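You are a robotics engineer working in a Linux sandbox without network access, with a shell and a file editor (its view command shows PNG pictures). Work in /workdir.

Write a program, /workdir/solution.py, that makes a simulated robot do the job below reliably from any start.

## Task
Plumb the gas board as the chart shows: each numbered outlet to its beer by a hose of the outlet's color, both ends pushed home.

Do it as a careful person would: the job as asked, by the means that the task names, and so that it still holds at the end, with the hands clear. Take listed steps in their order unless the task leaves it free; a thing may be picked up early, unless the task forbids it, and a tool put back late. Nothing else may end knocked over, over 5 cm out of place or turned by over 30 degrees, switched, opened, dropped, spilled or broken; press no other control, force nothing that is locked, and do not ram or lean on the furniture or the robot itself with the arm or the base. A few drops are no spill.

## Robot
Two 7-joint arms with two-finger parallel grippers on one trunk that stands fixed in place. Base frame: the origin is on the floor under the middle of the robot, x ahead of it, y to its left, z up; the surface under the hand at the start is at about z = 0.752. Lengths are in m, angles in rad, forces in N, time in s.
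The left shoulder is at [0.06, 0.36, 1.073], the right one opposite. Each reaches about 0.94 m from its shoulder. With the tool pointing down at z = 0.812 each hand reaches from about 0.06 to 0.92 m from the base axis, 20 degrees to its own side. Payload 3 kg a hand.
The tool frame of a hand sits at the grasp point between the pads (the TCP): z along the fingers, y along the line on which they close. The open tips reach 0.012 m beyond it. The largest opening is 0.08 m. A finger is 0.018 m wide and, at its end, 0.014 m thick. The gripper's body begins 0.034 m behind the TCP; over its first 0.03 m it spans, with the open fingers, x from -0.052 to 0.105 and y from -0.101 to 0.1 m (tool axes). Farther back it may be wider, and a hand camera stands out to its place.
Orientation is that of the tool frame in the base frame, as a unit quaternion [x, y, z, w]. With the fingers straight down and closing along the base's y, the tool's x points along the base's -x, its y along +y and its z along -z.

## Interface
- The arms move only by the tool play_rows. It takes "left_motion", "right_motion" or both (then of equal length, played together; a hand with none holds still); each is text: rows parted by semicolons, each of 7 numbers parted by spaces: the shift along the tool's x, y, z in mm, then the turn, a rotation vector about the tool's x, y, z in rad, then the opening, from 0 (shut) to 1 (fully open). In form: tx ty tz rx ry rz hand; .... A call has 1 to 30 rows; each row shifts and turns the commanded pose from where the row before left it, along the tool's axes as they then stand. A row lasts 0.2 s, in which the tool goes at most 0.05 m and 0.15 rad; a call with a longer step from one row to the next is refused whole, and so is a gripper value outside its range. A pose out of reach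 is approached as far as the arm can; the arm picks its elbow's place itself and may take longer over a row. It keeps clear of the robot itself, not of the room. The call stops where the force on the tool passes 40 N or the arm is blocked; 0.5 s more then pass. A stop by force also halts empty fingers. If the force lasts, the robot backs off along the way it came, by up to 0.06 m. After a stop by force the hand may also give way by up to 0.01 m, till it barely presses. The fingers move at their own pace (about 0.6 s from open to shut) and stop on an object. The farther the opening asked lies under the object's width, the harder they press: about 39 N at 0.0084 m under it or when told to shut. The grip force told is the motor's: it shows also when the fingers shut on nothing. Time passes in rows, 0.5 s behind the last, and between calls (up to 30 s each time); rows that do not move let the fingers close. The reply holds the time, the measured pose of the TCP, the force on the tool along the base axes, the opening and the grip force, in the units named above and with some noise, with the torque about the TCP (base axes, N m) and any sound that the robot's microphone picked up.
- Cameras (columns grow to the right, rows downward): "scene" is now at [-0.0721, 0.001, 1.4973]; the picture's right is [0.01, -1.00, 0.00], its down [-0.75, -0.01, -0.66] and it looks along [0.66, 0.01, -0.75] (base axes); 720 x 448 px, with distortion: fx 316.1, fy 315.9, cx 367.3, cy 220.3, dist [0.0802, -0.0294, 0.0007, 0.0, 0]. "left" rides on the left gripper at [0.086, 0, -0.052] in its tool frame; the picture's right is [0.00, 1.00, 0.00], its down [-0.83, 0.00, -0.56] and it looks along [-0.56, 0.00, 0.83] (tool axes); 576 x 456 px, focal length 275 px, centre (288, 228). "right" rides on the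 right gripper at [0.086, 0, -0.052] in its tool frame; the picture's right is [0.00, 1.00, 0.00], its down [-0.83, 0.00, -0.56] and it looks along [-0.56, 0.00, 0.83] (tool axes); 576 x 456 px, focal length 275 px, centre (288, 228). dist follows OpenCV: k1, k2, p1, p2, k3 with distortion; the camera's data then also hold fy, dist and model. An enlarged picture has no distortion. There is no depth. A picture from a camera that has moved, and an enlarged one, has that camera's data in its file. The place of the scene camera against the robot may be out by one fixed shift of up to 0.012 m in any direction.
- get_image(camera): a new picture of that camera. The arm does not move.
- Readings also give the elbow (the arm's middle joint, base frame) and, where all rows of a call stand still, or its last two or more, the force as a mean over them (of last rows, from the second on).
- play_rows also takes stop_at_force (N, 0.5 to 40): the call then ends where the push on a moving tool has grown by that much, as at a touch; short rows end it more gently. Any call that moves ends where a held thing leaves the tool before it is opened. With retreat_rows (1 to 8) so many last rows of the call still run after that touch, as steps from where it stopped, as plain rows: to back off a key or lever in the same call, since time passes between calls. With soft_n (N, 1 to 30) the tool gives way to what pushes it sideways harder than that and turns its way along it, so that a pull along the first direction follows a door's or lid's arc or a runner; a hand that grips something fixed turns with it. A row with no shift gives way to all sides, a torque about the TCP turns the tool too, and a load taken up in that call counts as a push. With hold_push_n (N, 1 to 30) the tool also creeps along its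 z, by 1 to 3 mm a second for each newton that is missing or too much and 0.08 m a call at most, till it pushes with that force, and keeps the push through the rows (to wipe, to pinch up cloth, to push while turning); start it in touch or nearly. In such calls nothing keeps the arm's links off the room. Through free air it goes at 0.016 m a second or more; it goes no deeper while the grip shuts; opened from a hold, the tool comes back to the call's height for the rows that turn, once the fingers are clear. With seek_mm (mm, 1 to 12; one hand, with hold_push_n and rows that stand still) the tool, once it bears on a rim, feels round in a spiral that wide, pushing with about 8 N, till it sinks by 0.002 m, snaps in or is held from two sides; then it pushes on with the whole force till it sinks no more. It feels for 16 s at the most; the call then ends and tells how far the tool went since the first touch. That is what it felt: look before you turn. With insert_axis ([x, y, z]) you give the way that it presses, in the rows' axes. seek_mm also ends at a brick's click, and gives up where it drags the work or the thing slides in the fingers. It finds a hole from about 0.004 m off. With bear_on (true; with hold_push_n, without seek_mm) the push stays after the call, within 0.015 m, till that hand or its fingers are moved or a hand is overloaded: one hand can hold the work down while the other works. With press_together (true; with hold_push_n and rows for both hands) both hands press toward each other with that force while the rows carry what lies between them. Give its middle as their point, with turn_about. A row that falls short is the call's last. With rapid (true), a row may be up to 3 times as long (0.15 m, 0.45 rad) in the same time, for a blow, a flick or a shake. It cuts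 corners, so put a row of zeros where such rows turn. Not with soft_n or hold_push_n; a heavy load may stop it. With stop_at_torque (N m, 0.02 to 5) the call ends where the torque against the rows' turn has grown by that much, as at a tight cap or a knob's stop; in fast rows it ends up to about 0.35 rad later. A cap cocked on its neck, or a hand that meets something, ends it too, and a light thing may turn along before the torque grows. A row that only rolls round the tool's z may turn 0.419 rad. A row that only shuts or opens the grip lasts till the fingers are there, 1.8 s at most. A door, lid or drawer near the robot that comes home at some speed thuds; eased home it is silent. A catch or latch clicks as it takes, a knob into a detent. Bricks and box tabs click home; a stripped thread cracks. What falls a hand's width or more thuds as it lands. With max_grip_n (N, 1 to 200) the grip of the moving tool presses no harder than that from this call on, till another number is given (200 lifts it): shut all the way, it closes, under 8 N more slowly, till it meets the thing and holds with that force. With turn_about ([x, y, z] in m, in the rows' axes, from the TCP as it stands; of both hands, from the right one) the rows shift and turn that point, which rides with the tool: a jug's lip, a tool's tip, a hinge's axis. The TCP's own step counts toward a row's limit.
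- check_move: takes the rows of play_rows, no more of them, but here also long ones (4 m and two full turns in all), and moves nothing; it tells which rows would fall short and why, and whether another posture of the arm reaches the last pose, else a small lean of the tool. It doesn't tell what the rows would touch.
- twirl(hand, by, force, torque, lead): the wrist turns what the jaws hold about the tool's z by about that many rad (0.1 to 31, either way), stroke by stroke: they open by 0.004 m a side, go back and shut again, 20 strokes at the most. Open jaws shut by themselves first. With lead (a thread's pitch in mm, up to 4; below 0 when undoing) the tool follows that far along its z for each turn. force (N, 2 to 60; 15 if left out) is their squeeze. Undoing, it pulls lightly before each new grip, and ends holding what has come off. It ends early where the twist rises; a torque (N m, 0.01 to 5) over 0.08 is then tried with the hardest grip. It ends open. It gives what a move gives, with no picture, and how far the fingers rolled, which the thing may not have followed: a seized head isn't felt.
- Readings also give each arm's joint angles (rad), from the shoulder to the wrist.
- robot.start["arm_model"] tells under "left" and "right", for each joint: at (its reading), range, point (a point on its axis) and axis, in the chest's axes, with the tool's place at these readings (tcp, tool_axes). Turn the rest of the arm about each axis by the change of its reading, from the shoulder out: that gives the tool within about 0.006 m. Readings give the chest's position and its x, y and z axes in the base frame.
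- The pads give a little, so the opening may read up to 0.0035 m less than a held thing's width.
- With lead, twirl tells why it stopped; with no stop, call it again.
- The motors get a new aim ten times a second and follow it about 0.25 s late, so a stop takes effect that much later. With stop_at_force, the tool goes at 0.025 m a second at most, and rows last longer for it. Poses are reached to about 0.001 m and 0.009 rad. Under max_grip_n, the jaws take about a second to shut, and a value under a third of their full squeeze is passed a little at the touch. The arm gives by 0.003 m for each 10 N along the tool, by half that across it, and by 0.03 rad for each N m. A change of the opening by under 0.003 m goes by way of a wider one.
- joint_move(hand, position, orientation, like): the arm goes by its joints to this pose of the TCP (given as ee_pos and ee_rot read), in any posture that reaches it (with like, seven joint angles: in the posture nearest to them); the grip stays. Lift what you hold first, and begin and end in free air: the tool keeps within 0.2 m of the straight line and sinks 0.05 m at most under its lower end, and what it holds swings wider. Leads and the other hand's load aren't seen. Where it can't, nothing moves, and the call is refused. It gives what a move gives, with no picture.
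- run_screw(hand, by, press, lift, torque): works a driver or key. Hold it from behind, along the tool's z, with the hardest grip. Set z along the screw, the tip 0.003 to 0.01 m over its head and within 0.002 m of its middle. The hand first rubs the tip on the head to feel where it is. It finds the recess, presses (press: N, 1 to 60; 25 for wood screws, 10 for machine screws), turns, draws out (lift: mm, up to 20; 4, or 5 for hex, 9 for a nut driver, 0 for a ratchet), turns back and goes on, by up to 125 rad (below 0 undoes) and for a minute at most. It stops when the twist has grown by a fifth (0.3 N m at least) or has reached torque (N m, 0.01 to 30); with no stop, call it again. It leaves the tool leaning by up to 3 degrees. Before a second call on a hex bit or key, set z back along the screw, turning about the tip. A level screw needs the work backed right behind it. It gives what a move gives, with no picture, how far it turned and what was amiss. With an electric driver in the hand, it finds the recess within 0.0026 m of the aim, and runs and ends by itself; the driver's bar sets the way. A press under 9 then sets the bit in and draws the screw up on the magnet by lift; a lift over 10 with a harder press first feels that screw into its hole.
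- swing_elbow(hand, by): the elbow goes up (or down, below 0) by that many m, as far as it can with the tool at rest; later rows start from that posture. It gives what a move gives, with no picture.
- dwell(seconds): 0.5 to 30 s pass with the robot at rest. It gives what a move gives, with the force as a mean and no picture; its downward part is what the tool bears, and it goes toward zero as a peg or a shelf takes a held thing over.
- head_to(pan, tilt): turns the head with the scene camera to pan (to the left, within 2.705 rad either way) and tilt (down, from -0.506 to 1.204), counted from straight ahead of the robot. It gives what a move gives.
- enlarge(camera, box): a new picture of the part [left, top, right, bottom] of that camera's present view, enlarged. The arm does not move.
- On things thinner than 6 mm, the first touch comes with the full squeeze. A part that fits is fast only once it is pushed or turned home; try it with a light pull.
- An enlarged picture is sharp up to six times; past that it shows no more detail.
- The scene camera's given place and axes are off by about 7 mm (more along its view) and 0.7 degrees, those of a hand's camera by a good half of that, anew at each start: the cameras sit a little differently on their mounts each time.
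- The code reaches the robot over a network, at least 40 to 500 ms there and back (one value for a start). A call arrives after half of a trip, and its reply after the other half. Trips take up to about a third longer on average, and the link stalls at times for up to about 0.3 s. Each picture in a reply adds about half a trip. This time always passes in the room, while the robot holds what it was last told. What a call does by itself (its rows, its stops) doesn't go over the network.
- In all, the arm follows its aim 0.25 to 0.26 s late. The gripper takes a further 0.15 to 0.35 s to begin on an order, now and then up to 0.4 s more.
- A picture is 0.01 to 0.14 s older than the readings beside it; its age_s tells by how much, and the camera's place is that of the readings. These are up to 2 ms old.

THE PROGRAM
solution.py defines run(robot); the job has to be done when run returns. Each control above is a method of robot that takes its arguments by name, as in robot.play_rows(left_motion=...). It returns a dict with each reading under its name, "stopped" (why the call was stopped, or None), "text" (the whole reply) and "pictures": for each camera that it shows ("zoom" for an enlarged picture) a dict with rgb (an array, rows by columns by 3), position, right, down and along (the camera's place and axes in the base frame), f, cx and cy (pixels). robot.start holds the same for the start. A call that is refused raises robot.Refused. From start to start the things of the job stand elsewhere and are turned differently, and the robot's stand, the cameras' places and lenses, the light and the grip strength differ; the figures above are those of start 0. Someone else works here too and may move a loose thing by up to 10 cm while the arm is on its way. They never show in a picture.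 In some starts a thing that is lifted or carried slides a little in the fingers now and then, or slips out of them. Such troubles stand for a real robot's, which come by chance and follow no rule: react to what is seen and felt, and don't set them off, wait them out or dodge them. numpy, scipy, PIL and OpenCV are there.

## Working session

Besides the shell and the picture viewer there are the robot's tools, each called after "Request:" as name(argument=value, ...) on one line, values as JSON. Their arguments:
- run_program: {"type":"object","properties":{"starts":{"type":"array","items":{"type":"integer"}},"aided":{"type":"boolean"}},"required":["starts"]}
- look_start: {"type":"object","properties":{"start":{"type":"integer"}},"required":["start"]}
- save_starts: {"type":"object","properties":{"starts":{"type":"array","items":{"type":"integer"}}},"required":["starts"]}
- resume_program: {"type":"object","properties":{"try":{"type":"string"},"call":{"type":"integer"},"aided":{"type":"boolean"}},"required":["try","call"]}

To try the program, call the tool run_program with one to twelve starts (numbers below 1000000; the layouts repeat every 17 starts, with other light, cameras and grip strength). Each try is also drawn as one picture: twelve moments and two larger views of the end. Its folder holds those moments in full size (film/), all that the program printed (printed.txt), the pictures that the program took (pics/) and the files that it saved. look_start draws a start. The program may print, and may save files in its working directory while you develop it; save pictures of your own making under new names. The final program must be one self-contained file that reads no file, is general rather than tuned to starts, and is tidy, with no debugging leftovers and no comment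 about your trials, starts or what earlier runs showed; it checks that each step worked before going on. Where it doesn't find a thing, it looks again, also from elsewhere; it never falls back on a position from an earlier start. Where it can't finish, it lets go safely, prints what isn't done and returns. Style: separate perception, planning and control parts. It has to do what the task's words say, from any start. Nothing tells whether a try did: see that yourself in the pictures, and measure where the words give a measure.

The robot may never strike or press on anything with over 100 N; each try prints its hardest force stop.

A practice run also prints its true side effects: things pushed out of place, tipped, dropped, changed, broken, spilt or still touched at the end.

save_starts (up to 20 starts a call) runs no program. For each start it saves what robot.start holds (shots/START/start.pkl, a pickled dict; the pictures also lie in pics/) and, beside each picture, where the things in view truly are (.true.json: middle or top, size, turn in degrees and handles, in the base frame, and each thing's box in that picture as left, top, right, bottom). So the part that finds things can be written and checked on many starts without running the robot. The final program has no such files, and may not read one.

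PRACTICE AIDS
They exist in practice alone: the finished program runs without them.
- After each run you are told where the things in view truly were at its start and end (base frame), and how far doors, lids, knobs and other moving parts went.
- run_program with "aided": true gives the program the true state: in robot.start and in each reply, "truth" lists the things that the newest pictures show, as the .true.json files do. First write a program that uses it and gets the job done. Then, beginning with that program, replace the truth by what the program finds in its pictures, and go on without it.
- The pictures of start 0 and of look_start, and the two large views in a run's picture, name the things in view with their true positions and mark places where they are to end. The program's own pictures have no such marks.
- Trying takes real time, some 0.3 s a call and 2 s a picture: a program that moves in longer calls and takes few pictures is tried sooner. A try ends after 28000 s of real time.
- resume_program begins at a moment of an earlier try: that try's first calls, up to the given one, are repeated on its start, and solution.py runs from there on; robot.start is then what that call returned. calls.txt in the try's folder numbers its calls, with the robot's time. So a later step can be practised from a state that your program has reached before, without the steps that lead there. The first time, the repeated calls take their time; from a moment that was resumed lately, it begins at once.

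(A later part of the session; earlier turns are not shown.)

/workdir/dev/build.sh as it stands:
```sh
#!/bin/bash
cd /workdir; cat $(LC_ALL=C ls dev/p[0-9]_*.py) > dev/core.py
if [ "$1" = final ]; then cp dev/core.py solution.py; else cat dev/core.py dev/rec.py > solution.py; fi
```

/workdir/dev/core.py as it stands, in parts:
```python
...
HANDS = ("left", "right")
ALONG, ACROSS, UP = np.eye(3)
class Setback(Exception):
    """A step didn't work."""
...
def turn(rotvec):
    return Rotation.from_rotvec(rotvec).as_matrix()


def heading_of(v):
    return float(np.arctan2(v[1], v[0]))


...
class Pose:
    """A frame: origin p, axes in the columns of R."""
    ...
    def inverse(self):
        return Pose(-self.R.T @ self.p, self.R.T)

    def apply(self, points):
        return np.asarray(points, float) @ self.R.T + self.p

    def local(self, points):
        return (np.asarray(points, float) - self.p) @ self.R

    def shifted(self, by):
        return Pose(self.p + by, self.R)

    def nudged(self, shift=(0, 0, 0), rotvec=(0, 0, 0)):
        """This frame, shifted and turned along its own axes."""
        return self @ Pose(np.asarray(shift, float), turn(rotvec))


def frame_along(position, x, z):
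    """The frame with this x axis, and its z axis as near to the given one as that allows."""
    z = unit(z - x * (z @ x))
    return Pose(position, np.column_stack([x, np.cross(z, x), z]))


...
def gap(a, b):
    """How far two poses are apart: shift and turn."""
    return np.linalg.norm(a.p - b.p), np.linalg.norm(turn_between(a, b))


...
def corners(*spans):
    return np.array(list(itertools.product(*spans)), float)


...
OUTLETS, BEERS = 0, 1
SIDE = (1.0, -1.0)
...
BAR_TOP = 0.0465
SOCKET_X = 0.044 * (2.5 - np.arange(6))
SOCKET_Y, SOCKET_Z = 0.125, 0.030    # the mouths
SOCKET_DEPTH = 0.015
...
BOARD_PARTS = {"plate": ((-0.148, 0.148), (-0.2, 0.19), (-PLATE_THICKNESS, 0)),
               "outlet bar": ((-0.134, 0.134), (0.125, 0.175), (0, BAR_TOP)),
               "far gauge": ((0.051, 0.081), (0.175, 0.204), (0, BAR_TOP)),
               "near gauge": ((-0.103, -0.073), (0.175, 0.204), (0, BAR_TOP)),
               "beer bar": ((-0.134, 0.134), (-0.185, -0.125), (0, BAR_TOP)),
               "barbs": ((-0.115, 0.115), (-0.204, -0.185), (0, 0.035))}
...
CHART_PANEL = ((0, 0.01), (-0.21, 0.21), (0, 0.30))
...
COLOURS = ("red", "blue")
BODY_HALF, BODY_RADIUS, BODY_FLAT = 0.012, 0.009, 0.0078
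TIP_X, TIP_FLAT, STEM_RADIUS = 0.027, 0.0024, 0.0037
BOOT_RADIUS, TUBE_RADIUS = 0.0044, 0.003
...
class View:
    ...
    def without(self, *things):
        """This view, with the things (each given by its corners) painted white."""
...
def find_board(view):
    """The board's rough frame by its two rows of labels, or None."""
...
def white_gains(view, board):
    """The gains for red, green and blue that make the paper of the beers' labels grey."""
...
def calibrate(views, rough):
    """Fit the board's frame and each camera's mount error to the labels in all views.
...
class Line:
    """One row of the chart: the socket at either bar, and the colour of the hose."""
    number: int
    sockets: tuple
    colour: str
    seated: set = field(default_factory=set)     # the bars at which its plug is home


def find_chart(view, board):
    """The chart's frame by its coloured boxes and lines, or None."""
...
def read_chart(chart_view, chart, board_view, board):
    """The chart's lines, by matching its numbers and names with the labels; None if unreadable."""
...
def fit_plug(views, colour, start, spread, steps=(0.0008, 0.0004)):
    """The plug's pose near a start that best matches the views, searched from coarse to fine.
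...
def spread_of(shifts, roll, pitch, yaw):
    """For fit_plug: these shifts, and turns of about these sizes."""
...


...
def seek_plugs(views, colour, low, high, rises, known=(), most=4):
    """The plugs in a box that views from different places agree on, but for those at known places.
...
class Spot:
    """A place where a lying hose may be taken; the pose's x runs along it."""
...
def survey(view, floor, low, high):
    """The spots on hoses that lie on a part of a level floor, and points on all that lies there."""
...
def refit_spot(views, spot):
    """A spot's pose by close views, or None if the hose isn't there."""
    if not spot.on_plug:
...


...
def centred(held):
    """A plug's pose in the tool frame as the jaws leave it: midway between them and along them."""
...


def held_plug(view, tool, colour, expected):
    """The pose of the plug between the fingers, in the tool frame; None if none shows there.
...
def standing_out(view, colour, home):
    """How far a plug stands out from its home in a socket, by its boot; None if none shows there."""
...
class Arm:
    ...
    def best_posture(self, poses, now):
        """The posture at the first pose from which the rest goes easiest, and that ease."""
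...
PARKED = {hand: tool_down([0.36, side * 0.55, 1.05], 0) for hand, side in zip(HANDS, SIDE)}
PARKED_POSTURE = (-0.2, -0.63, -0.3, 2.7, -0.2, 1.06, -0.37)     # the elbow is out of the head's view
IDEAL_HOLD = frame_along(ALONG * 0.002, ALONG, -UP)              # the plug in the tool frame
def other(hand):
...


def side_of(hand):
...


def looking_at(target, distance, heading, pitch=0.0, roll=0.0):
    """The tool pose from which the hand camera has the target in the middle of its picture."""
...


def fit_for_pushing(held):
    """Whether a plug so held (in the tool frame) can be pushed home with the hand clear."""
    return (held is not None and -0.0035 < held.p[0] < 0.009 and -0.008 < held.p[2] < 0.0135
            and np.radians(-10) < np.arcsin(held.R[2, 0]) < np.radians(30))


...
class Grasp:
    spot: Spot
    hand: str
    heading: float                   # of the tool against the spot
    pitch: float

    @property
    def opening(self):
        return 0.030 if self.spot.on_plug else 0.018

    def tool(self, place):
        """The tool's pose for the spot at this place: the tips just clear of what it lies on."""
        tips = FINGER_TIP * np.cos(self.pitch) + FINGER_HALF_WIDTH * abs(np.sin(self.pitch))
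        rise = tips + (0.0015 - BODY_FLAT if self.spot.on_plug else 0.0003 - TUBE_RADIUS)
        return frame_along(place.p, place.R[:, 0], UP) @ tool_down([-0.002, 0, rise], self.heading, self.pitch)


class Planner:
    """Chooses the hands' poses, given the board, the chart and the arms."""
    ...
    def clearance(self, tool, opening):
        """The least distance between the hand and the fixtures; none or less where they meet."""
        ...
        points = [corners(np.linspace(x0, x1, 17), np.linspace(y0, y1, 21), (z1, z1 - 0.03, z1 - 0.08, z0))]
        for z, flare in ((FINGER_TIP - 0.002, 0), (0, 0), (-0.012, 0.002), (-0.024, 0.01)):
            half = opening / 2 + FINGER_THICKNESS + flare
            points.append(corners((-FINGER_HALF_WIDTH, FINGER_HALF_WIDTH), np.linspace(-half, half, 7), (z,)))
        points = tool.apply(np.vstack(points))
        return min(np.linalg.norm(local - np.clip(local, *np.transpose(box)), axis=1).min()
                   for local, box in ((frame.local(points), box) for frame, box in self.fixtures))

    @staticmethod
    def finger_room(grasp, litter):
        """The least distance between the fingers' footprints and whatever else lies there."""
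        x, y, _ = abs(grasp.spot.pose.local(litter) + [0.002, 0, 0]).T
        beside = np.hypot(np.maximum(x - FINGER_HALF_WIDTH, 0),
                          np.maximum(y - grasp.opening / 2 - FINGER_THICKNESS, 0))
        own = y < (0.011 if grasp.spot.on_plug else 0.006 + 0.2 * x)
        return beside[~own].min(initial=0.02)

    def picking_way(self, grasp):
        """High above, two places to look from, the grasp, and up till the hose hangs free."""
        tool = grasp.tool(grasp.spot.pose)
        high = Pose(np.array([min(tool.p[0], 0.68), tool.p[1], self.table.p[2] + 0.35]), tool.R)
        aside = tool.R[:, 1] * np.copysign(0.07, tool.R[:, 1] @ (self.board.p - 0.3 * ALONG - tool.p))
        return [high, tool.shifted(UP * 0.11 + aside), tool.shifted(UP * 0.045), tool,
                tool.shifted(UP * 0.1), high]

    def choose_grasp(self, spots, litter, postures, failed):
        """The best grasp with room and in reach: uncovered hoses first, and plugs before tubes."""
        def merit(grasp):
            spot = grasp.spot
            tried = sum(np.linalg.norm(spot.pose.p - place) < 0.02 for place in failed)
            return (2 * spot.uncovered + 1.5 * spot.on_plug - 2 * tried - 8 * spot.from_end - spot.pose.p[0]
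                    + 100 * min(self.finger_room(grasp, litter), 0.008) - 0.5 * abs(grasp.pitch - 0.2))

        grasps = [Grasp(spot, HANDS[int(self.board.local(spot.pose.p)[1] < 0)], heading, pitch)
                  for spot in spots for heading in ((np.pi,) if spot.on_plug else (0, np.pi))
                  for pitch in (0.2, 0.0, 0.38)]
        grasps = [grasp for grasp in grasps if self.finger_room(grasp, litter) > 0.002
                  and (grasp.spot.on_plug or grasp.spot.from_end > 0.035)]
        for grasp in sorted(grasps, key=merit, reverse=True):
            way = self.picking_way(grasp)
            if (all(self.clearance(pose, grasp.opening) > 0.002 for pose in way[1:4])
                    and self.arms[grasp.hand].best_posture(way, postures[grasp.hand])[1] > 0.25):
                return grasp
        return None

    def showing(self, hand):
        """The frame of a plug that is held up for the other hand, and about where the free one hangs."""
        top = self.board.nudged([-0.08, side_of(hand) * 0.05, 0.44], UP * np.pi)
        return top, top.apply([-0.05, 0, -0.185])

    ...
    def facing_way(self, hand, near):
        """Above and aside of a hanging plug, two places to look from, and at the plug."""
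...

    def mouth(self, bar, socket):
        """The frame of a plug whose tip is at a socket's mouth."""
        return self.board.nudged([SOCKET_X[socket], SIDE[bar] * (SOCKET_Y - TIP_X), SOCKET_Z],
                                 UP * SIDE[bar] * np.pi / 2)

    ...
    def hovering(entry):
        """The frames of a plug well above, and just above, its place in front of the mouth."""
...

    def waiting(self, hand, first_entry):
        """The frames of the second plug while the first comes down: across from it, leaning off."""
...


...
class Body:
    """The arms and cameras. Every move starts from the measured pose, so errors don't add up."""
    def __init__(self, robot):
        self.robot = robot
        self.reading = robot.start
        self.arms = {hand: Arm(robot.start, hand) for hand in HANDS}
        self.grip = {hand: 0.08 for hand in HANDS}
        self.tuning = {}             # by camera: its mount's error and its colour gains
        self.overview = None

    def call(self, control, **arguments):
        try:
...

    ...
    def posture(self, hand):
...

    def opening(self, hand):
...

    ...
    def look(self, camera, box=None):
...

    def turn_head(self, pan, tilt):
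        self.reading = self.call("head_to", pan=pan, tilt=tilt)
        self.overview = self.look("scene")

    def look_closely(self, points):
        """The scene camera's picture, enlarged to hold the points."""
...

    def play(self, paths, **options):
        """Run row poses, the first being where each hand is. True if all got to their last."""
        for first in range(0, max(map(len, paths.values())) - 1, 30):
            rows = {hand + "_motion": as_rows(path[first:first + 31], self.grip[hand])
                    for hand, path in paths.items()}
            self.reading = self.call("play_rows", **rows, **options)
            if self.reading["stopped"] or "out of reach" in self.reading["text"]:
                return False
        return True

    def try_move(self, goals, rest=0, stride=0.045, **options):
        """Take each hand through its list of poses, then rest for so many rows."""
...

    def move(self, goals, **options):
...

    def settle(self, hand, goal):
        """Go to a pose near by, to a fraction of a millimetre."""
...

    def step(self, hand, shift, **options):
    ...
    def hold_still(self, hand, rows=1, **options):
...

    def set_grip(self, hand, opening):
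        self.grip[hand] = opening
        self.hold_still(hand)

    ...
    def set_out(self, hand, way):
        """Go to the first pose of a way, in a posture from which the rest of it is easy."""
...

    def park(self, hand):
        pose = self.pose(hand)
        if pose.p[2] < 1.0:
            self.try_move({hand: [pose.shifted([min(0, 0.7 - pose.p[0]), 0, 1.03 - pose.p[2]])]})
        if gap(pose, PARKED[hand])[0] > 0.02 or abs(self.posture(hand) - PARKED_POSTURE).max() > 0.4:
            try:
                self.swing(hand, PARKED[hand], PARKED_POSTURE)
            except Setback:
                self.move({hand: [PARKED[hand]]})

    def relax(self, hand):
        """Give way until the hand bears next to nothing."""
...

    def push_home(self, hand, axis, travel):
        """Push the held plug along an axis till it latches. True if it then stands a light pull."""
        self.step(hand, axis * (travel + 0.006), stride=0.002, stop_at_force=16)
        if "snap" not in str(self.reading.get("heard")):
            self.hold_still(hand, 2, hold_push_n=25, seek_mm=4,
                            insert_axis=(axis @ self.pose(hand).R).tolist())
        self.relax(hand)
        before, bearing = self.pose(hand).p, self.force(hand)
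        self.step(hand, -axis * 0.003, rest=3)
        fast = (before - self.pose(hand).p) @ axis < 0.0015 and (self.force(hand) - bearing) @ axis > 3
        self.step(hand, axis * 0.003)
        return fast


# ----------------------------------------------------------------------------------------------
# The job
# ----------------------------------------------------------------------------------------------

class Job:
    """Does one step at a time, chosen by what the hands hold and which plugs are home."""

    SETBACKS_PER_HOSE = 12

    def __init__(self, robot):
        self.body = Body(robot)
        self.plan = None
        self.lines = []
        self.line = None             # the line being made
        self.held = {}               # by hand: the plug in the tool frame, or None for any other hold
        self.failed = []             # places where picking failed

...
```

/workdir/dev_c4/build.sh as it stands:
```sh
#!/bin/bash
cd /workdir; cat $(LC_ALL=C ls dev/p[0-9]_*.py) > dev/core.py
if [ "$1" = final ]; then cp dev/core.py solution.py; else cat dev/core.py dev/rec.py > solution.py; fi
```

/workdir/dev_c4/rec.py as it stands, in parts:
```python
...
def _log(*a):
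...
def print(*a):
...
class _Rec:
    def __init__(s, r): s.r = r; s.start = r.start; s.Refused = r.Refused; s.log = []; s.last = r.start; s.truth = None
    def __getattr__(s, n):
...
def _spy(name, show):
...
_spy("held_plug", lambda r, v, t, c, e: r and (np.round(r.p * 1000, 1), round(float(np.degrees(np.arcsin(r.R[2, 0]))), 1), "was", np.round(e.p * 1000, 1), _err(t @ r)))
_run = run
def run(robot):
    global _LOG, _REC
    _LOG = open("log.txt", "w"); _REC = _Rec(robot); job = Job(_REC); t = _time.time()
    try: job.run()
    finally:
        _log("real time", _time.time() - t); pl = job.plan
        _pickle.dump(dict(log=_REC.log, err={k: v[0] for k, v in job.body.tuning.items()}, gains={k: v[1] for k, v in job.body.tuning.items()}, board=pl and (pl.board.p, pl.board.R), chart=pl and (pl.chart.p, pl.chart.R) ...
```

```bash
cd /workdir; python3 - <<'E'
def sub(p,a,b):
    s=open(p).read(); assert s.count(a)==1,(p,a,s.count(a)); open(p,'w').write(s.replace(a,b))
p='dev/p6_plan.py'
sub(p,'''    pitch: float

    @property''','''    pitch: float
    tied_to: Line = None             # the line in which the hose's other end is plugged in

    @property''')
sub(p,'''        """High above, two places to look from, the grasp, and up till the hose hangs free."""
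        tool = grasp.tool(grasp.spot.pose)
        high = Pose(np.array([min(tool.p[0], 0.68), tool.p[1], self.table.p[2] + 0.35]), tool.R)
        aside = tool.R[:, 1] * np.copysign(0.07, tool.R[:, 1] @ (self.board.p - 0.3 * ALONG - tool.p))
        return [high, tool.shifted(UP * 0.11 + aside), tool.shifted(UP * 0.045), tool,
                tool.shifted(UP * 0.1), high]

    def choose_grasp(self, spots, litter, postures, failed):
''','''        """High above, two places to look from, the grasp, and up: till the hose hangs free, or,
        if it is tied, on toward its empty socket."""
        tool = grasp.tool(grasp.spot.pose)
        high = Pose(np.array([min(tool.p[0], 0.68), tool.p[1], self.table.p[2] + 0.35]), tool.R)
        across, inward = tool.R[:, 1], self.board.p - 0.3 * ALONG - tool.p
        way = [high, tool.shifted(UP * 0.11 + across * np.copysign(0.07, across @ inward)),
               tool.shifted(UP * 0.045), tool]
        if grasp.tied_to is None:
            return way + [tool.shifted(UP * 0.1), high]
        before = self.mouth(grasp.hand, grasp.tied_to).nudged([-0.04, 0, 0.06]) @ IDEAL_HOLD.inverse()
        return way + [tool.shifted(UP * max(before.p[2] - tool.p[2], 0.02)), before]

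    def choose_grasp(self, spots, litter, postures, failed, tied_to=None):
''')
sub(p,'''        grasps = [Grasp(spot, HANDS[int(self.board.local(spot.pose.p)[1] < 0)], heading, pitch)
                  for spot''','''        def hand_for(spot):
            if tied_to:
                return HANDS[int(OUTLETS in tied_to.seated)]
            return HANDS[int(self.board.local(spot.pose.p)[1] < 0)]

        grasps = [Grasp(spot, hand_for(spot), heading, pitch, tied_to)
                  for spot''')
sub(p,'''        top = self.board.nudged([-0.08, side_of(hand) * 0.05, 0.44], UP * np.pi)
''','''        place = np.array([0.55, side_of(hand) * 0.06, self.board.p[2] + 0.43])
        top = Pose(place, self.board.R @ turn(UP * np.pi))
''')
s=open(p).read(); i=s.index('    def mouth('); j=s.index('    @staticmethod\n    def hovering')
s=s[:i]+'''    def mouth(self, hand, line):
        """The frame of a line's plug with its tip at the mouth of the socket on a hand's side."""
        side, socket = side_of(hand), line.sockets[HANDS.index(hand)]
        return self.board.nudged([SOCKET_X[socket], side * (SOCKET_Y - TIP_X), SOCKET_Z],
                                 UP * side * np.pi / 2)

    def home(self, hand, line):
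        return self.mouth(hand, line).nudged(ALONG * SOCKET_DEPTH)

    def pushing_ease(self, hand, tool):
        way = [tool.shifted(UP * 0.17), tool]
        return self.arms[hand].best_posture(way, np.array(PARKED_POSTURE))[1]

    def entry(self, hand, line, held):
        """The mouth's frame, rolled toward the robot as far as room and reach ask."""
        def rolled(roll):
            return self.mouth(hand, line).nudged(rotvec=-ALONG * side_of(hand) * roll)

        def merit(roll):
            tool = rolled(roll) @ held.inverse()
            room, ease = self.clearance(tool, 0.02), self.pushing_ease(hand, tool)
            return min(room / 0.008, ease / 0.7, 1) - 0.3 * roll

        return rolled(max((0, 0.09, 0.17, 0.25), key=merit))

    def can_push(self, hand, line, held):
        """Whether a hold will do: the socket is in easy reach, or no new hold would be better."""
        def ease(hold):
            return self.pushing_ease(hand, self.entry(hand, line, hold) @ hold.inverse())

        if not fit_for_pushing(held):
            return False
        near_ideal = np.less(gap(held, IDEAL_HOLD), (0.005, 0.08)).all()
        return near_ideal or ease(held) > 0.25

'''+s[j:]
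open(p,'w').write(s)
sub(p,'''    def showing(self, hand):''','''    def resting(self, hand, line):
        """Where a hand lets go of a hose that it can't plug in: low over the board."""
        return self.mouth(hand, line).nudged([-0.05, 0, 0.012]) @ IDEAL_HOLD.inverse()

    def showing(self, hand):''')

p='dev/p7_ctl.py'
sub(p,'''        self.overview = None
''','''        self.overview = None
        self.snaps = 0               # how often a latch was heard
''')
sub(p,'''            if self.reading["stopped"] or "out of reach"''','''            self.snaps += "snap" in str(self.reading.get("heard"))
            if self.reading["stopped"] or "out of reach"''')
sub(p,'''    def park(self, hand):
        pose = self.pose(hand)
        if pose.p[2] < 1.0:
            self.try_move({hand: [pose.shifted([min(0, 0.7 - pose.p[0]), 0, 1.03 - pose.p[2]])]})
        if gap(pose, PARKED[hand])[0] > 0.02''','''    def rise(self, hand, height):
        """Go up to a height, at first straight up and then drawing the hand in a little."""
        pose = self.pose(hand)
        rise = height - pose.p[2]
        if rise > 0.03:
            self.try_move({hand: [pose.shifted(UP * min(rise / 2, 0.06)),
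                                  pose.shifted([min(0, 0.68 - pose.p[0]), 0, rise])]})

    def park(self, hand):
        self.rise(hand, 1.03)
        if gap(self.pose(hand), PARKED[hand])[0] > 0.02''')
s=open(p).read(); i=s.index('    def push_home(')
s=s[:i]+'''    def push_home(self, hand, axis, travel):
        """Push the held plug about so far along an axis. True if it latches, else it is drawn back."""
        start, snaps = self.pose(hand).p, self.snaps

        def to_go():
            return travel - (self.pose(hand).p - start) @ axis

        self.step(hand, axis * (travel + 0.006), stride=0.002, stop_at_force=16)
        if self.snaps == snaps:
            self.hold_still(hand, 2, hold_push_n=25, seek_mm=4,
                            insert_axis=(axis @ self.pose(hand).R).tolist())
        for force in (22, 30):
            if self.snaps == snaps and to_go() < SOCKET_DEPTH / 2:
                self.relax(hand)
                self.step(hand, axis * (max(to_go(), 0) + 0.012), stride=0.0015, stop_at_force=force)
        self.relax(hand)
        if self.snaps > snaps and self.stands_a_pull(hand, axis):
            return True
        deepest = to_go()
        self.step(hand, -axis * (travel - deepest + 0.004), stride=0.0015, stop_at_force=14)
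        self.relax(hand)
        return deepest < SOCKET_DEPTH / 2 and to_go() - deepest < 0.003

    def stands_a_pull(self, hand, axis):
        before, bearing = self.pose(hand).p, self.force(hand)
        self.step(hand, -axis * 0.003, rest=3)
        given, resisting = (before - self.pose(hand).p) @ axis, (self.force(hand) - bearing) @ axis
        self.step(hand, axis * 0.003)
        return given < 0.0015 and resisting > 3
'''
open(p,'w').write(s)
E
cat > dev/p8_job.py <<'E'


# ----------------------------------------------------------------------------------------------
# The job
# ----------------------------------------------------------------------------------------------

class Job:
    """Does one step at a time, chosen by what the hands hold and which plugs are home."""

    STEPS_PER_PLUG = 24              # so many steps without a further plug home end the job

    def __init__(self, robot):
        self.body = Body(robot)
        self.plan = None
        self.lines = []
        self.done = False
        self.line = None             # the line being made
        self.held = {}               # by hand: the plug in the tool frame, or None for another hold
        self.setbacks = 0            # in a row
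        self.failed = []             # places where picking failed
        self.pushed_again = set()

    def run(self):
        try:
            self.get_bearings()
            self.make_lines()
        except Setback as setback:
            print("Can't go on:", setback)
        finally:
            self.finish()

    def make_lines(self):
        most_home, steps_left = 0, self.STEPS_PER_PLUG
        while steps_left and not self.done:
            try:
                self.next_step()
                self.setbacks = 0
            except Setback as setback:
                print("Setback:", setback)
                self.setbacks += 1
            home = sum(len(line.seated) for line in self.lines)
            steps_left = self.STEPS_PER_PLUG if home > most_home else steps_left - 1
            most_home = max(most_home, home)

    def next_step(self):
        self.feel_holds()
        hands = sorted(self.held, key=lambda hand: -self.body.pose(hand).p[2])
        unfit = [hand for hand in hands if not self.plan.can_push(hand, self.line, self.held[hand])]
        if not hands:
            self.check_sockets()
            self.done = not self.open_lines()
            if not self.done:
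                self.fetch_hose()
        elif len(hands) == 2 and (unfit or self.setbacks >= 2):
            self.let_end_hang((unfit + hands)[0])
        elif len(hands) == 2:
            self.plug_in_first(hands[0])
        elif self.setbacks >= 4 or self.line.seated and unfit:
            self.lay_down(hands[0])
        elif self.line.seated:
            self.plug_in_second(hands[0])
        else:
            self.take_free_plug(other(hands[0]))

    def open_lines(self):
        return [line for line in self.lines if len(line.seated) < 2]

    def park(self):
        for hand in HANDS:
            self.body.park(hand)

    # Getting to know the board

    def get_bearings(self):
        """Find the board and the chart, calibrate the cameras, and read the chart."""
        body = self.body
        body.try_move({hand: [PARKED[hand]] for hand in HANDS})
        for pan, tilt in ((0, 0.75), (0.2, 0.9), (-0.2, 0.9), (0, 0.6)):
            try:
                self.park()
                body.turn_head(pan, tilt)
                board = self.locate_board()
                view = body.look_closely(board.apply(corners((0.2,), (-0.36, 0.36), (-0.02, 0.38))))
                chart = find_chart(view, board)
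                self.lines = chart and read_chart(view, chart, self.look_at_board(board), board) or []
                if not self.lines:
                    raise Setback("the chart can't be read")
                self.plan = Planner(body.arms, board, chart)
                return
            except Setback as setback:
                print("Setback:", setback)
        raise Setback("the board and its chart weren't made out")

    def look_at_board(self, board):
        return self.body.look_closely(board.apply(corners((-0.16, 0.16), (-0.2, 0.2), (0.05,))))

    def locate_board(self):
        """The board's frame, from views of all three cameras; their tuning comes with it."""
        body = self.body
        body.tuning = {}
        board = find_board(body.look("scene", (120, 60, 600, 360)))
        if board is None:
            raise Setback("the board isn't in view")
        rough, views = {"scene": board}, {"scene": [self.look_at_board(board)]}
        for hand, side in zip(HANDS, SIDE):
            pose = looking_at(board.apply([0.06, side * 0.05, BAR_TOP]), 0.36, -side * 0.2)
            views[hand] = [body.look_from(hand, pose)]
            board = rough[hand] = find_board(views[hand][0]) or board
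            views[hand] += [body.look_from(hand, pose) for pose in label_outlooks(board, side)]
            body.park(hand)
        board, errors, agreeing = calibrate(views, rough)
        if agreeing["scene"] < 8 or min(agreeing[hand] for hand in HANDS) < 14:
            raise Setback("the cameras don't agree on the board's place")
        body.tuning = {camera: (errors[camera], white_gains(views[camera][0], board))
                       for camera in views}
        body.overview = body.look("scene")
        return board

    # Checks

    def feel_holds(self):
        """Bring what is known of the holds up to date with the fingers' openings."""
        for hand in list(self.held):
            self.body.hold_still(hand)
            if self.body.opening(hand) < 0.002:
                print(f"The hose slipped out of the {hand} hand.")
                del self.held[hand]
            elif self.body.opening(hand) < 0.011:
                self.held[hand] = None

    def check_holds(self):
        if any(self.body.opening(hand) < 0.002 for hand in self.held):
            raise Setback("a hand has lost its hold")

    def measure_hold(self, hand):
        """See how the plug sits between the fingers."""
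        if self.held[hand] is not None:
            view, tool = self.body.look(hand, (173, 243, 403, 425)), self.body.pose(hand)
            self.held[hand] = held_plug(view, tool, self.line.colour, self.held[hand])

    def check_sockets(self):
        """See that the plugs that were pushed home are home, and push once more where one isn't."""
        body, plan = self.body, self.plan
        self.park()
        plugs = [(line, hand) for line in self.lines for hand in HANDS if hand in line.seated]
        view = self.look_at_board(plan.board) if plugs else None
        for line, hand in plugs:
            home = plan.home(hand, line)
            out = standing_out(view, line.colour, home)
            if out is None:
                second_view = body.look_from(hand, looking_at(home.p, 0.2, 0, 0.4))
                out = standing_out(second_view, line.colour, home)
                body.park(hand)
            if out is None:
                print(f"A plug of outlet {line.number}'s hose has come out.")
                line.seated.remove(hand)
            elif out > 0.0045 and (line.number, hand) not in self.pushed_again:
                self.pushed_again.add((line.number, hand))
                self.push_again(hand, line, out)
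                return self.check_sockets()

    # Finding and taking a hose

    def spots_on_table(self, views):
        """What views of the table's left and right show: spots on hoses, and all that lies there."""
        plan, found = self.plan, []
        printed = [plan.chart.apply(corners(*CHART_PANEL)),
                   plan.board.apply(corners(*BOARD_PARTS["outlet bar"]))]
        for view, side in zip(views, SIDE):
            ys = sorted((side * 0.15, side * 0.62))
            found.append(survey(view.without(*printed), plan.table, (-0.26, ys[0]), (0.32, ys[1])))
        return [spot for spots, _ in found for spot in spots], np.vstack([litter for _, litter in found])

    def search_from_head(self):
        sides = (corners((-0.24, 0.28), (side * 0.18, side * 0.52), (0,)) for side in SIDE)
        return self.spots_on_table([self.body.look_closely(self.plan.table.apply(side)) for side in sides])

    def search_from_hands(self):
        middles = {hand: self.plan.table.apply([0, side_of(hand) * 0.33, 0]) for hand in HANDS}
        return self.spots_on_table([self.look_down(hand, middles[hand], 0.2) for hand in HANDS])

    def search_board(self):
        """Spots on the plugs that lie loose on the board or close by it."""
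        plan = self.plan
        views = [self.look_down(hand, plan.board.p, -side_of(hand) * (1.0 - 0.35 * (self.setbacks % 3)),
                                (120, 60, 456, 326)) for hand in HANDS]
        low, high = plan.board.apply([[-0.23, -0.21, -0.008], [0.21, 0.21, 0.07]])
        seated = [plan.home(hand, line).p for line in self.lines for hand in HANDS]
        plugs = [plug for colour in COLOURS
                 for plug in seek_plugs(views, colour, low, high, (-0.66, 0.7), seated)]
        return [Spot(plug.pose, plug.colour, True, True) for plug in plugs], np.zeros((0, 3))

    def look_down(self, hand, target, heading, box=None):
        self.body.grip[hand] = 0.08
        view = self.body.look_from(hand, looking_at(target, 0.36, heading, 0.3), box)
        self.body.park(hand)
        return view

    def find_grasp(self):
        """A grasp on the loose end of a hose that is half plugged in, or else on a new hose."""
        tied_to = next((line for line in self.open_lines() if line.seated), None)
        colours = {line.colour for line in ([tied_to] if tied_to else self.open_lines())}
        searches = [self.search_from_head, self.search_board, self.search_from_hands]
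        for search in [self.search_board] if tied_to else searches:
            spots, litter = search()
            postures = {hand: self.body.posture(hand) for hand in HANDS}
            grasp = self.plan.choose_grasp([spot for spot in spots if spot.colour in colours], litter,
                                           postures, self.failed, tied_to)
            if grasp:
                return grasp
        raise Setback("no hose that is needed lies where it can be taken")

    def fetch_hose(self):
        """Take a hose where it lies, and lift it."""
        body, grasp = self.body, self.find_grasp()
        hand, spot, way = grasp.hand, grasp.spot, self.plan.picking_way(grasp)
        self.failed.append(spot.pose.p)
        body.grip[hand] = grasp.opening
        body.set_out(hand, way)
        place = refit_spot([body.look_from(hand, pose) for pose in way[1:3]], spot)
        if place is None or gap(place, spot.pose)[0] > 0.008:
            raise Setback("the hose isn't where it was seen")
        place = self.plan.grounded(place, spot.on_plug)
        tool = grasp.tool(place)
        body.settle(hand, tool.shifted(UP * 0.022))
        if not body.try_move({hand: [tool.shifted(UP * 0.004)]}, stride=0.003, stop_at_force=5):
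            raise Setback("the fingers met something on their way down")
        body.try_move({hand: [tool]}, stride=0.001, stop_at_force=4)
        body.set_grip(hand, 0)
        if not 0.002 < body.opening(hand) < 0.02:
            body.set_grip(hand, grasp.opening)
            raise Setback("the fingers didn't close on the hose")
        self.failed.pop()
        self.line = grasp.tied_to or next(line for line in self.open_lines()
                                          if line.colour == spot.colour)
        on_plug = spot.on_plug and body.opening(hand) > 0.012
        self.held[hand] = centred(body.pose(hand).inverse() @ place) if on_plug else None
        body.move({hand: way[4:]}, stride=0.025)

    def take_free_plug(self, hand):
        """Hold the hose up with the other hand, and take the plug that hangs down with this one."""
        body, plan, holder, colour = self.body, self.plan, other(hand), self.line.colour
        if gap(body.pose(hand), PARKED[hand])[0] > 0.02:
            body.step(hand, -0.12 * body.pose(hand).R[:, 2])
        top, near = plan.showing(holder)
        if gap(body.pose(holder), top)[0] > 0.03:
            body.park(hand)
            body.rise(holder, top.p[2] - 0.1)
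        self.measure_hold(holder)
        hold = self.held[holder] if plan.can_push(holder, self.line, self.held[holder]) else IDEAL_HOLD
        entry = plan.entry(holder, self.line, hold)
        body.set_out(holder, [frame @ hold.inverse() for frame in (top, *plan.hovering(entry), entry)])
        self.check_holds()

        way = plan.facing_way(hand, near)
        onward = plan.waiting(hand, entry) + plan.hovering(plan.entry(hand, self.line, IDEAL_HOLD))[1:]
        body.grip[hand] = 0.06
        body.set_out(hand, way + [frame @ IDEAL_HOLD.inverse() for frame in onward])
        if self.setbacks or self.held[holder] is None:
            body.wait(6)
        views = [body.look_from(hand, pose) for pose in way[1:3]]
        self.check_holds()
        plug = hanging_plug(views, colour, near)
        if plug is None:
            raise Setback("no plug is seen to hang still from the hose")

        def tool_at(plug):
            return frame_along(plug.pose.p, plug.pose.R[:, 0], plan.approach(hand)).nudged(-IDEAL_HOLD.p)

        body.grip[hand] = 0.04
        body.move({hand: [tool_at(plug).nudged(-UP * back) for back in (0.09, 0.045)]}, rest=1)
        plug = fit_plug([views[-1], body.look(hand)], colour, plug.pose,
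                        spread_of(np.eye(3) * 0.002, 0.3, 0.1, 0.1))
        if plug.score < 0.6:
            raise Setback("the hanging plug has moved")
        body.settle(hand, tool_at(plug))
        body.set_grip(hand, 0)
        self.held[hand] = IDEAL_HOLD
        self.measure_hold(hand)
        taken = body.opening(hand) > 0.011 and fit_for_pushing(self.held[hand])
        if not taken and body.opening(holder) > 0.002:
            del self.held[hand]
            body.set_grip(hand, 0.04)
            raise Setback("the hanging plug wasn't taken well")

    def let_end_hang(self, hand):
        """Give up a hand's hold, well aside of the other hand, so that it can take hold anew."""
        body, approach = self.body, self.plan.approach(hand)
        here, there = body.pose(hand), body.pose(other(hand))
        if here.p[2] > there.p[2] + 0.09:
            reach = 0.85 * np.linalg.norm(here.p - there.p)
            body.try_move({hand: [Pose(there.p + reach * (0.5 * UP - 0.87 * approach), here.R)]})
        del self.held[hand]
        body.set_grip(hand, 0.06)
        body.step(hand, 0.06 * UP - 0.08 * approach)
        body.park(hand)

    def lay_down(self, hand):
        """Put the hose on the board, to be taken anew."""
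        body, rest = self.body, self.plan.resting(hand, self.line)
        if gap(body.pose(other(hand)), PARKED[other(hand)])[0] > 0.02:
            body.step(other(hand), -0.12 * body.pose(other(hand)).R[:, 2])
            body.park(other(hand))
        above = rest.shifted(UP * max(body.pose(hand).p[2] - rest.p[2] - 0.08, 0.03))
        body.try_move({hand: [above]})
        body.try_move({hand: [rest]}, stride=0.02, stop_at_force=6)
        del self.held[hand]
        self.let_go(hand)

    # Plugging in

    def plug_in_first(self, hand):
        """Bring both plugs down to the board, and push this hand's home."""
        plan, second = self.plan, other(hand)
        entry = plan.entry(hand, self.line, self.held[hand])
        frames = {hand: plan.hovering(entry), second: plan.waiting(second, entry)}
        self.body.move({each: [frame @ self.held[each].inverse() for frame in frames[each]]
                        for each in HANDS})
        self.check_holds()
        self.measure_hold(second)
        if not fit_for_pushing(self.held[second]):
            raise Setback("the second plug has slid in the fingers")
        self.plug_in(hand, entry)

    def plug_in_second(self, hand):
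        entry = self.plan.entry(hand, self.line, self.held[hand])
        frames = self.plan.hovering(entry)[1:]
        self.body.move({hand: [frame @ self.held[hand].inverse() for frame in frames]})
        self.plug_in(hand, entry)

    def plug_in(self, hand, entry):
        """From just above the mouth: push the plug home and let go. If the tip misses the mouth,
        try lower and higher, since the height is what the camera measures worst."""
        body = self.body
        for height in (0, -0.0045, 0.0045):
            self.check_holds()
            self.measure_hold(hand)
            if not fit_for_pushing(self.held[hand]):
                raise Setback("the plug has slid in the fingers")
            tool = entry.nudged([-0.008, 0, height]) @ self.held[hand].inverse()
            body.move({hand: [tool]}, stride=0.01)
            body.settle(hand, tool)
            self.check_holds()
            if body.push_home(hand, entry.R[:, 0], 0.008 + SOCKET_DEPTH):
                self.line.seated.add(hand)
                del self.held[hand]
                return self.let_go(hand)
        raise Setback("the plug didn't latch")

    def push_again(self, hand, line, out):
        """Take a plug that stands out of its socket by so much, and push it the rest of the way."""
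        body, entry = self.body, self.plan.entry(hand, line, IDEAL_HOLD)
        tool = entry.nudged(ALONG * (SOCKET_DEPTH - out - 0.003)) @ IDEAL_HOLD.inverse()
        body.grip[hand] = 0.027
        body.set_out(hand, [tool.shifted(UP * 0.2), tool])
        body.move({hand: [tool.nudged(-UP * 0.04)]})
        body.settle(hand, tool.nudged(-UP * 0.025))
        body.move({hand: [tool]}, stride=0.003, stop_at_force=6)
        body.set_grip(hand, 0)
        self.line, self.held[hand] = line, IDEAL_HOLD
        if not body.push_home(hand, entry.R[:, 0], out, SOCKET_DEPTH - out + 0.008):
            line.seated.remove(hand)
            raise Setback("the plug didn't latch")
        del self.held[hand]
        self.let_go(hand)

    def let_go(self, hand):
        body = self.body
        body.set_grip(hand, 0.027)
        clear = body.pose(hand).nudged(-UP * 0.035)
        body.move({hand: [clear, clear.shifted([-0.05, side_of(hand) * 0.08, 0.22])]})
        body.park(hand)

    # The end

    def finish(self):
        """Leave the hands empty and clear, and tell how far the job got."""
        try:
            if len(self.held) == 2:
                self.let_end_hang("left")
            for hand in list(self.held):
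                self.lay_down(hand)
            self.park()
        except Setback as setback:
            print("The hands didn't get clear:", setback)
        if not self.lines:
            print("Not done: no line is plumbed.")
        for line in self.open_lines():
            print(f"Not done: outlet {line.number} has {len(line.seated)} of its two plugs home.")
        if self.done:
            print("All lines are plumbed as the chart shows.")


def run(robot):
    Job(robot).run()
E
python3 - <<'E'
def sub(p,a,b):
    s=open(p).read(); assert s.count(a)==1,(p,a,s.count(a)); open(p,'w').write(s.replace(a,b))
import os; os.chdir('/workdir')
p='dev/p3_chart.py'
sub(p,"# the bars at which its plug is home","# the hands whose plug of it is home")
p='dev/p6_plan.py'
sub(p,'''                return HANDS[int(OUTLETS in tied_to.seated)]
''','''                return other(*tied_to.seated)
''')
sub(p,'''def fit_for_pushing(held):''','''def label_outlooks(board, side):
    """Tool poses from which a hand's camera sees the labels from unlike directions."""
    return [looking_at(board.apply([0, side * y, BAR_TOP]), distance, side * heading, pitch, side * roll)
            for y, distance, heading, pitch, roll in ((0.15, 0.20, 0.96, 0.14, 0),
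                                                      (0.12, 0.26, -1.22, 0.26, 0),
                                                      (0.15, 0.20, -1.4, 0.09, -0.44))]


def fit_for_pushing(held):''')
sub(p,'''    def resting(self, hand, line):''','''    def grounded(self, place, on_plug):
        """A spot's pose put level on the table, if it is no higher than it may seem there.

        A tube is taken a little lower than it is seen, since it lifts off the table near its plugs.
        """
        lowest = self.table.p[2] + (BODY_FLAT if on_plug else TUBE_RADIUS)
        if place.p[2] > lowest + (0.0015 if on_plug else 0.007):
            return place
        return Pose(np.append(place.p[:2], lowest), turn(UP * heading_of(place.R[:, 0])))

    def resting(self, hand, line):''')
p='dev/p7_ctl.py'
sub(p,'''    def turn_head(self''','''    def look_from(self, hand, pose, box=None):
        self.move({hand: [pose]}, rest=1)
        return self.look(hand, box)

    def turn_head(self''')
sub(p,'''    def set_grip(self''','''    def wait(self, seconds):
        self.reading = self.call("dwell", seconds=seconds)

    def set_grip(self''')
sub(p,'''    def push_home(self, hand, axis, travel):
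        """Push the held plug about so far along an axis. True if it latches, else it is drawn back."""
''','''    def push_home(self, hand, axis, travel):
        """Push the held plug about so far along an axis. True if it is then fast in its socket;
        if it isn't, it is drawn out again."""
''')
sub(p,"-axis * (travel - deepest + 0.004), stride","-axis * (SOCKET_DEPTH + 0.01 - deepest), stride")
sub('dev/p8_job.py',"entry.R[:, 0], out, SOCKET_DEPTH - out + 0.008)","entry.R[:, 0], out)")
E
cat > dev/rec_drop.py <<'E'


# ---- forced drops (development only) ----
_DROPS = __DROPS__      # {hose count: stage}
def _drop(job, hand):
    _log("## FORCED DROP", hand)
    job.body.reading = job.body.call("play_rows", **{hand + "_motion": "0 0 0 0 0 0 0.6;0 0 0 0 0 0 0.6;0 0 0 0 0 0 0.6;0 0 0 0 0 0 0.6"})
    job.body.reading = job.body.call("play_rows", **{hand + "_motion": "0 0 0 0 0 0 0"})
def _due(job, stage):
    k = 6 - len(job.open_lines())
    if _DROPS.get(k) == stage:
        del _DROPS[k]; return True
def _before(name, stage, who):
    g = getattr(Job, name)
    def w(job, hand, *a):
        if (stage != "first" or len(job.held) == 2) and (stage != "second" or len(job.held) == 1) and _due(job, stage):
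            _drop(job, who(hand)); raise Setback("forced")
        return g(job, hand, *a)
    setattr(Job, name, w)
_before("take_free_plug", "lift", other)
_before("plug_in", "first", lambda h: h)
_before("plug_in", "second", lambda h: h)
_before("plug_in_second", "waiting", lambda h: h)
_hp = hanging_plug
def hanging_plug(views, colour, near):
    if _due(_JOB, "show"):
        _drop(_JOB, next(iter(_JOB.held))); return None
    return _hp(views, colour, near)
E
python3 - <<'E'
import os; os.chdir('/workdir')
p='dev/rec.py'; s=open(p).read()
s=s.replace("global _LOG, _REC\n","global _LOG, _REC, _JOB\n").replace("job = Job(_REC);","job = _JOB = Job(_REC);")
s=s.replace('_run = run\n','''_spy("seek_plugs", lambda r, v, c, *a: (c, [(round(p.score, 2), np.round(p.pose.p, 3), np.round(p.pose.R[:, 0], 2)) for p in r]))
_spy("standing_out", lambda r, *a: r if r is None else round(1000 * r, 1))
_run = run
''')
s=s.replace('''.start; s.Refused''','''.start; s.Refused''')
open(p,'w').write(s)
open('dev/build.sh','w').write('''#!/bin/bash
# build.sh [final | drop "{0:'second'}"]
cd /workdir; cat $(LC_ALL=C ls dev/p[0-9]_*.py) > dev/core.py
if [ "$1" = final ]; then cp dev/core.py solution.py; else cat dev/core.py dev/rec.py > solution.py; fi
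if [ "$1" = drop ]; then sed "s/__DROPS__/$2/" dev/rec_drop.py >> solution.py; fi
''')
E
bash dev/build.sh drop "{0:'second',1:'show',2:'waiting',3:'first',4:'second',5:'lift'}"; python3 -m pyflakes solution.py 2>&1 | head; python3 -c "import solution"; grep -n "def push_home" -A26 dev/core.py
```

```text
python3.13: No module named pyflakes
1231:    def push_home(self, hand, axis, travel):
1232-        """Push the held plug about so far along an axis. True if it is then fast in its socket;
1233-        if it isn't, it is drawn out again."""
1234-        start, snaps = self.pose(hand).p, self.snaps
1235-
1236-        def to_go():
1237-            return travel - (self.pose(hand).p - start) @ axis
1238-
1239-        self.step(hand, axis * (travel + 0.006), stride=0.002, stop_at_force=16)
1240-        if self.snaps == snaps:
1241-            self.hold_still(hand, 2, hold_push_n=25, seek_mm=4,
1242-                            insert_axis=(axis @ self.pose(hand).R).tolist())
1243-        for force in (22, 30):
1244-            if self.snaps == snaps and to_go() < SOCKET_DEPTH / 2:
1245-                self.relax(hand)
1246-                self.step(hand, axis * (max(to_go(), 0) + 0.012), stride=0.0015, stop_at_force=force)
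1247-        self.relax(hand)
1248-        if self.snaps > snaps and self.stands_a_pull(hand, axis):
1249-            return True
1250-        deepest = to_go()
1251-        self.step(hand, -axis * (SOCKET_DEPTH + 0.01 - deepest), stride=0.0015, stop_at_force=14)
1252-        self.relax(hand)
1253-        return deepest < SOCKET_DEPTH / 2 and to_go() - deepest < 0.003
1254-
1255-    def stands_a_pull(self, hand, axis):
1256-        before, bearing = self.pose(hand).p, self.force(hand)
1257-        self.step(hand, -axis * 0.003, rest=3)
```

```bash
cd /workdir; python3 - <<'E'
def sub(p,a,b):
    s=open(p).read(); assert s.count(a)==1,(p,a,s.count(a)); open(p,'w').write(s.replace(a,b))
sub('dev/p8_job.py','''            tool = entry.nudged([-0.008, 0, height]) @ self.held[hand].inverse()
            body.move({hand: [tool]}, stride=0.01)
            body.settle(hand, tool)
            self.check_holds()
            if body.push_home(hand, entry.R[:, 0], 0.008 + SOCKET_DEPTH):''','''            axis, tool = entry.R[:, 0], entry.nudged(UP * height) @ self.held[hand].inverse()
            body.move({hand: [tool.shifted(-0.011 * axis)]}, stride=0.01)
            body.settle(hand, tool.shifted(-0.006 * axis))
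            self.check_holds()
            if body.push_home(hand, axis, 0.006 + SOCKET_DEPTH):''')
E
bash dev/build.sh drop "{0:'second',1:'show',2:'waiting',3:'first',4:'second',5:'lift'}"; python3 -c "import solution"
```

```text
(no output)
```

Request:
run_program(starts=[37,35], aided=true)

```text
start 37: the program ran to its end; ended at 1022 s after 421 calls; force stops 0; side effects: none; picture: runs/012_start37/film.png
truly, at the start (base frame, m): red gas hose middle [0.534, 0.259, 0.744]; red hose plug middle [0.497, 0.171, 0.748], turned 178.0 degrees; red hose plug middle [0.565, 0.169, 0.748], turned 178.0 degrees; red gas hose middle [0.664, -0.486, 0.744]; red hose plug middle [0.631, -0.396, 0.748], turned -1.0 degrees; red hose plug middle [0.699, -0.396, 0.748], turned 0.0 degrees; red gas hose middle [0.741, 0.268, 0.744]; red hose plug middle [0.74, 0.172, 0.748], turned -160.0 degrees; red hose plug middle [0.803, 0.196, 0.748], turned -160.0 degrees; red gas hose middle [0.817, -0.437, 0.744]; red hose plug middle [0.744, -0.376, 0.748], turned 29.0 degrees; red hose plug middle [0.803, -0.343, 0.748], turned 29.0 degrees; blue gas hose middle [0.653, 0.267, 0.744]; blue hose plug middle [0.623, 0.176, 0.748], turned -177.0 degrees; blue hose plug middle [0.691, 0.179, 0.748], turned -178.0 degrees; blue gas hose middle [0.591, -0.418, 0.744]
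truly, at the end (base frame, m): red gas hose middle [0.667, 0.072, 0.802]; red hose plug middle [0.589, 0.121, 0.806], turned 79.0 degrees; red hose plug middle [0.574, 0.069, 0.806], turned 71.0 degrees; red gas hose middle [0.664, -0.084, 0.768]; red hose plug middle [0.682, -0.195, 0.782], turned -180.0 degrees; red hose plug middle [0.561, -0.115, 0.761], turned 125.0 degrees; red gas hose middle [0.741, 0.268, 0.744]; red hose plug middle [0.74, 0.172, 0.748], turned -160.0 degrees; red hose plug middle [0.803, 0.196, 0.748], turned -160.0 degrees; red gas hose middle [0.817, -0.437, 0.744]; red hose plug middle [0.744, -0.376, 0.748], turned 29.0 degrees; red hose plug middle [0.803, -0.343, 0.748], turned 29.0 degrees; blue gas hose middle [0.609, -0.07, 0.785]; blue hose plug middle [0.55, 0.036, 0.782], turned 0.0 degrees; blue hose plug middle [0.594, -0.195, 0.782], turned 180.0 degrees; blue gas hose middle [0.674, -0.067, 0.771]
Setback: forced
The hose slipped out of the left hand.
Setback: no plug is seen to hang still from the hose
The hose slipped out of the left hand.
Setback: forced
The hose slipped out of the left hand.
Setback: no hose that is needed lies where it can be taken
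Setback: no hose that is needed lies where it can be taken
Setback: no hose that is needed lies where it can be taken
Setback: no hose that is needed lies where it can be taken
Setback: no hose that is needed lies where it can be taken
Setback: no hose that is needed lies where it can be taken
Setback: no hose that is needed lies where it can be taken
Setback: no hose that is needed lies where it can be taken
Setback: no hose that is needed lies where it can be taken
Setback: no hose that is needed lies where it can be taken
Setback: no hose that is needed lies where it can be taken
Setback: no hose that is needed lies where it can be taken
Setback: no hose that is needed lies where it can be taken
Setback: no hose that is needed lies where it can be taken
Setback: no hose that is needed lies where it can be taken
Setback: no hose that is needed lies where it can be taken
Setback: no hose that is needed lies where it can be taken
Setback: no hose that is needed lies where it can be taken
Setback: no hose that is needed lies where it can be taken
Setback: no hose that is needed lies where it can be taken
Setback: no hose that is needed lies where it can be taken
Setback: no hose that is needed lies where it can be taken
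Setback: no hose that is needed lies where it can be taken
Not done: outlet 1 has 1 of its two plugs home.
Not done: outlet 2 has 0 of its two plugs home.
Not done: outlet 3 has 0 of its two plugs home.
Not done: outlet 4 has 0 of its two plugs home.

start 35: the program ran to its end; ended at 2311 s after 1067 calls; force stops 0; side effects: none; picture: runs/012_start35/film.png
truly, at the start (base frame, m): red gas hose middle [0.442, 0.23, 0.744]; red hose plug middle [0.451, 0.135, 0.748], turned -154.0 degrees; red hose plug middle [0.512, 0.165, 0.748], turned -154.0 degrees; red gas hose middle [0.609, -0.521, 0.744]; red hose plug middle [0.575, -0.429, 0.748], turned 1.0 degrees; red hose plug middle [0.643, -0.433, 0.748], turned 1.0 degrees; red gas hose middle [0.884, 0.202, 0.744]; red hose plug middle [0.801, 0.154, 0.748], turned 141.0 degrees; red hose plug middle [0.854, 0.111, 0.748], turned 141.0 degrees; red gas hose middle [0.759, -0.466, 0.744]; red hose plug middle [0.733, -0.374, 0.748], turned -5.0 degrees; red hose plug middle [0.801, -0.38, 0.748], turned -5.0 degrees; blue gas hose middle [0.599, 0.27, 0.744]; blue hose plug middle [0.559, 0.184, 0.748], turned 176.0 degrees; blue hose plug middle [0.627, 0.179, 0.748], turned 176.0 degrees; blue gas hose middle [0.519, -0.519, 0.744]
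truly, at the end (base frame, m): red gas hose middle [0.656, 0.088, 0.77]; red hose plug middle [0.573, 0.109, 0.748], turned 89.0 degrees; red hose plug middle [0.569, 0.072, 0.753], turned 48.0 degrees; red gas hose middle [0.651, -0.119, 0.777]; red hose plug middle [0.632, -0.245, 0.782], turned 179.0 degrees; red hose plug middle [0.717, -0.016, 0.782], turned 170.0 degrees; red gas hose middle [0.605, -0.113, 0.786]; red hose plug middle [0.632, -0.016, 0.782], turned 0.0 degrees; red hose plug middle [0.528, -0.047, 0.762], turned 37.0 degrees; red gas hose middle [0.734, -0.121, 0.79]; red hose plug middle [0.72, -0.245, 0.782], turned 180.0 degrees; red hose plug middle [0.676, -0.015, 0.783], turned 1.0 degrees; blue gas hose middle [0.571, -0.119, 0.779]; blue hose plug middle [0.502, -0.015, 0.782], turned 7.0 degrees; blue hose plug middle [0.546, -0.245, 0.782], turned 174.0 degrees; blue gas hose middle [0.629, -0.122, 0.771]
Setback: forced
The hose slipped out of the left hand.
Setback: no plug is seen to hang still from the hose
The hose slipped out of the left hand.
Setback: forced
The hose slipped out of the left hand.
Setback: the plug didn't latch
Setback: the plug didn't latch
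Setback: the plug didn't latch
Setback: the plug didn't latch
Setback: a move of the left hand was cut short
Setback: the plug didn't latch
Setback: forced
The hose slipped out of the right hand.
Setback: forced
The hose slipped out of the right hand.
Setback: the hose isn't where it was seen
Setback: the hose isn't where it was seen
Setback: the hose isn't where it was seen
Setback: the fingers met something on their way down
Setback: the hose isn't where it was seen
Setback: the hose isn't where it was seen
Setback: the hose isn't where it was seen
Setback: no hose that is needed lies where it can be taken
Setback: the hose isn't where it was seen
Setback: the hose isn't where it was seen
Setback: no hose that is needed lies where it can be taken
Setback: the hose isn't where it was seen
Setback: the hose isn't where it was seen
Setback: no hose that is needed lies where it can be taken
Setback: the hose isn't where it was seen
Setback: the hose isn't where it was seen
Setback: the hose isn't where it was seen
Setback: the hose isn't where it was seen
Setback: the fingers met something on their way down
Setback: the hose isn't where it was seen
Setback: the hose isn't where it was seen
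Setback: the hose isn't where it was seen
Setback: the hose isn't where it was seen
Not done: outlet 3 has 1 of its two plugs home.
Not done: outlet 4 has 0 of its two plugs home.
```

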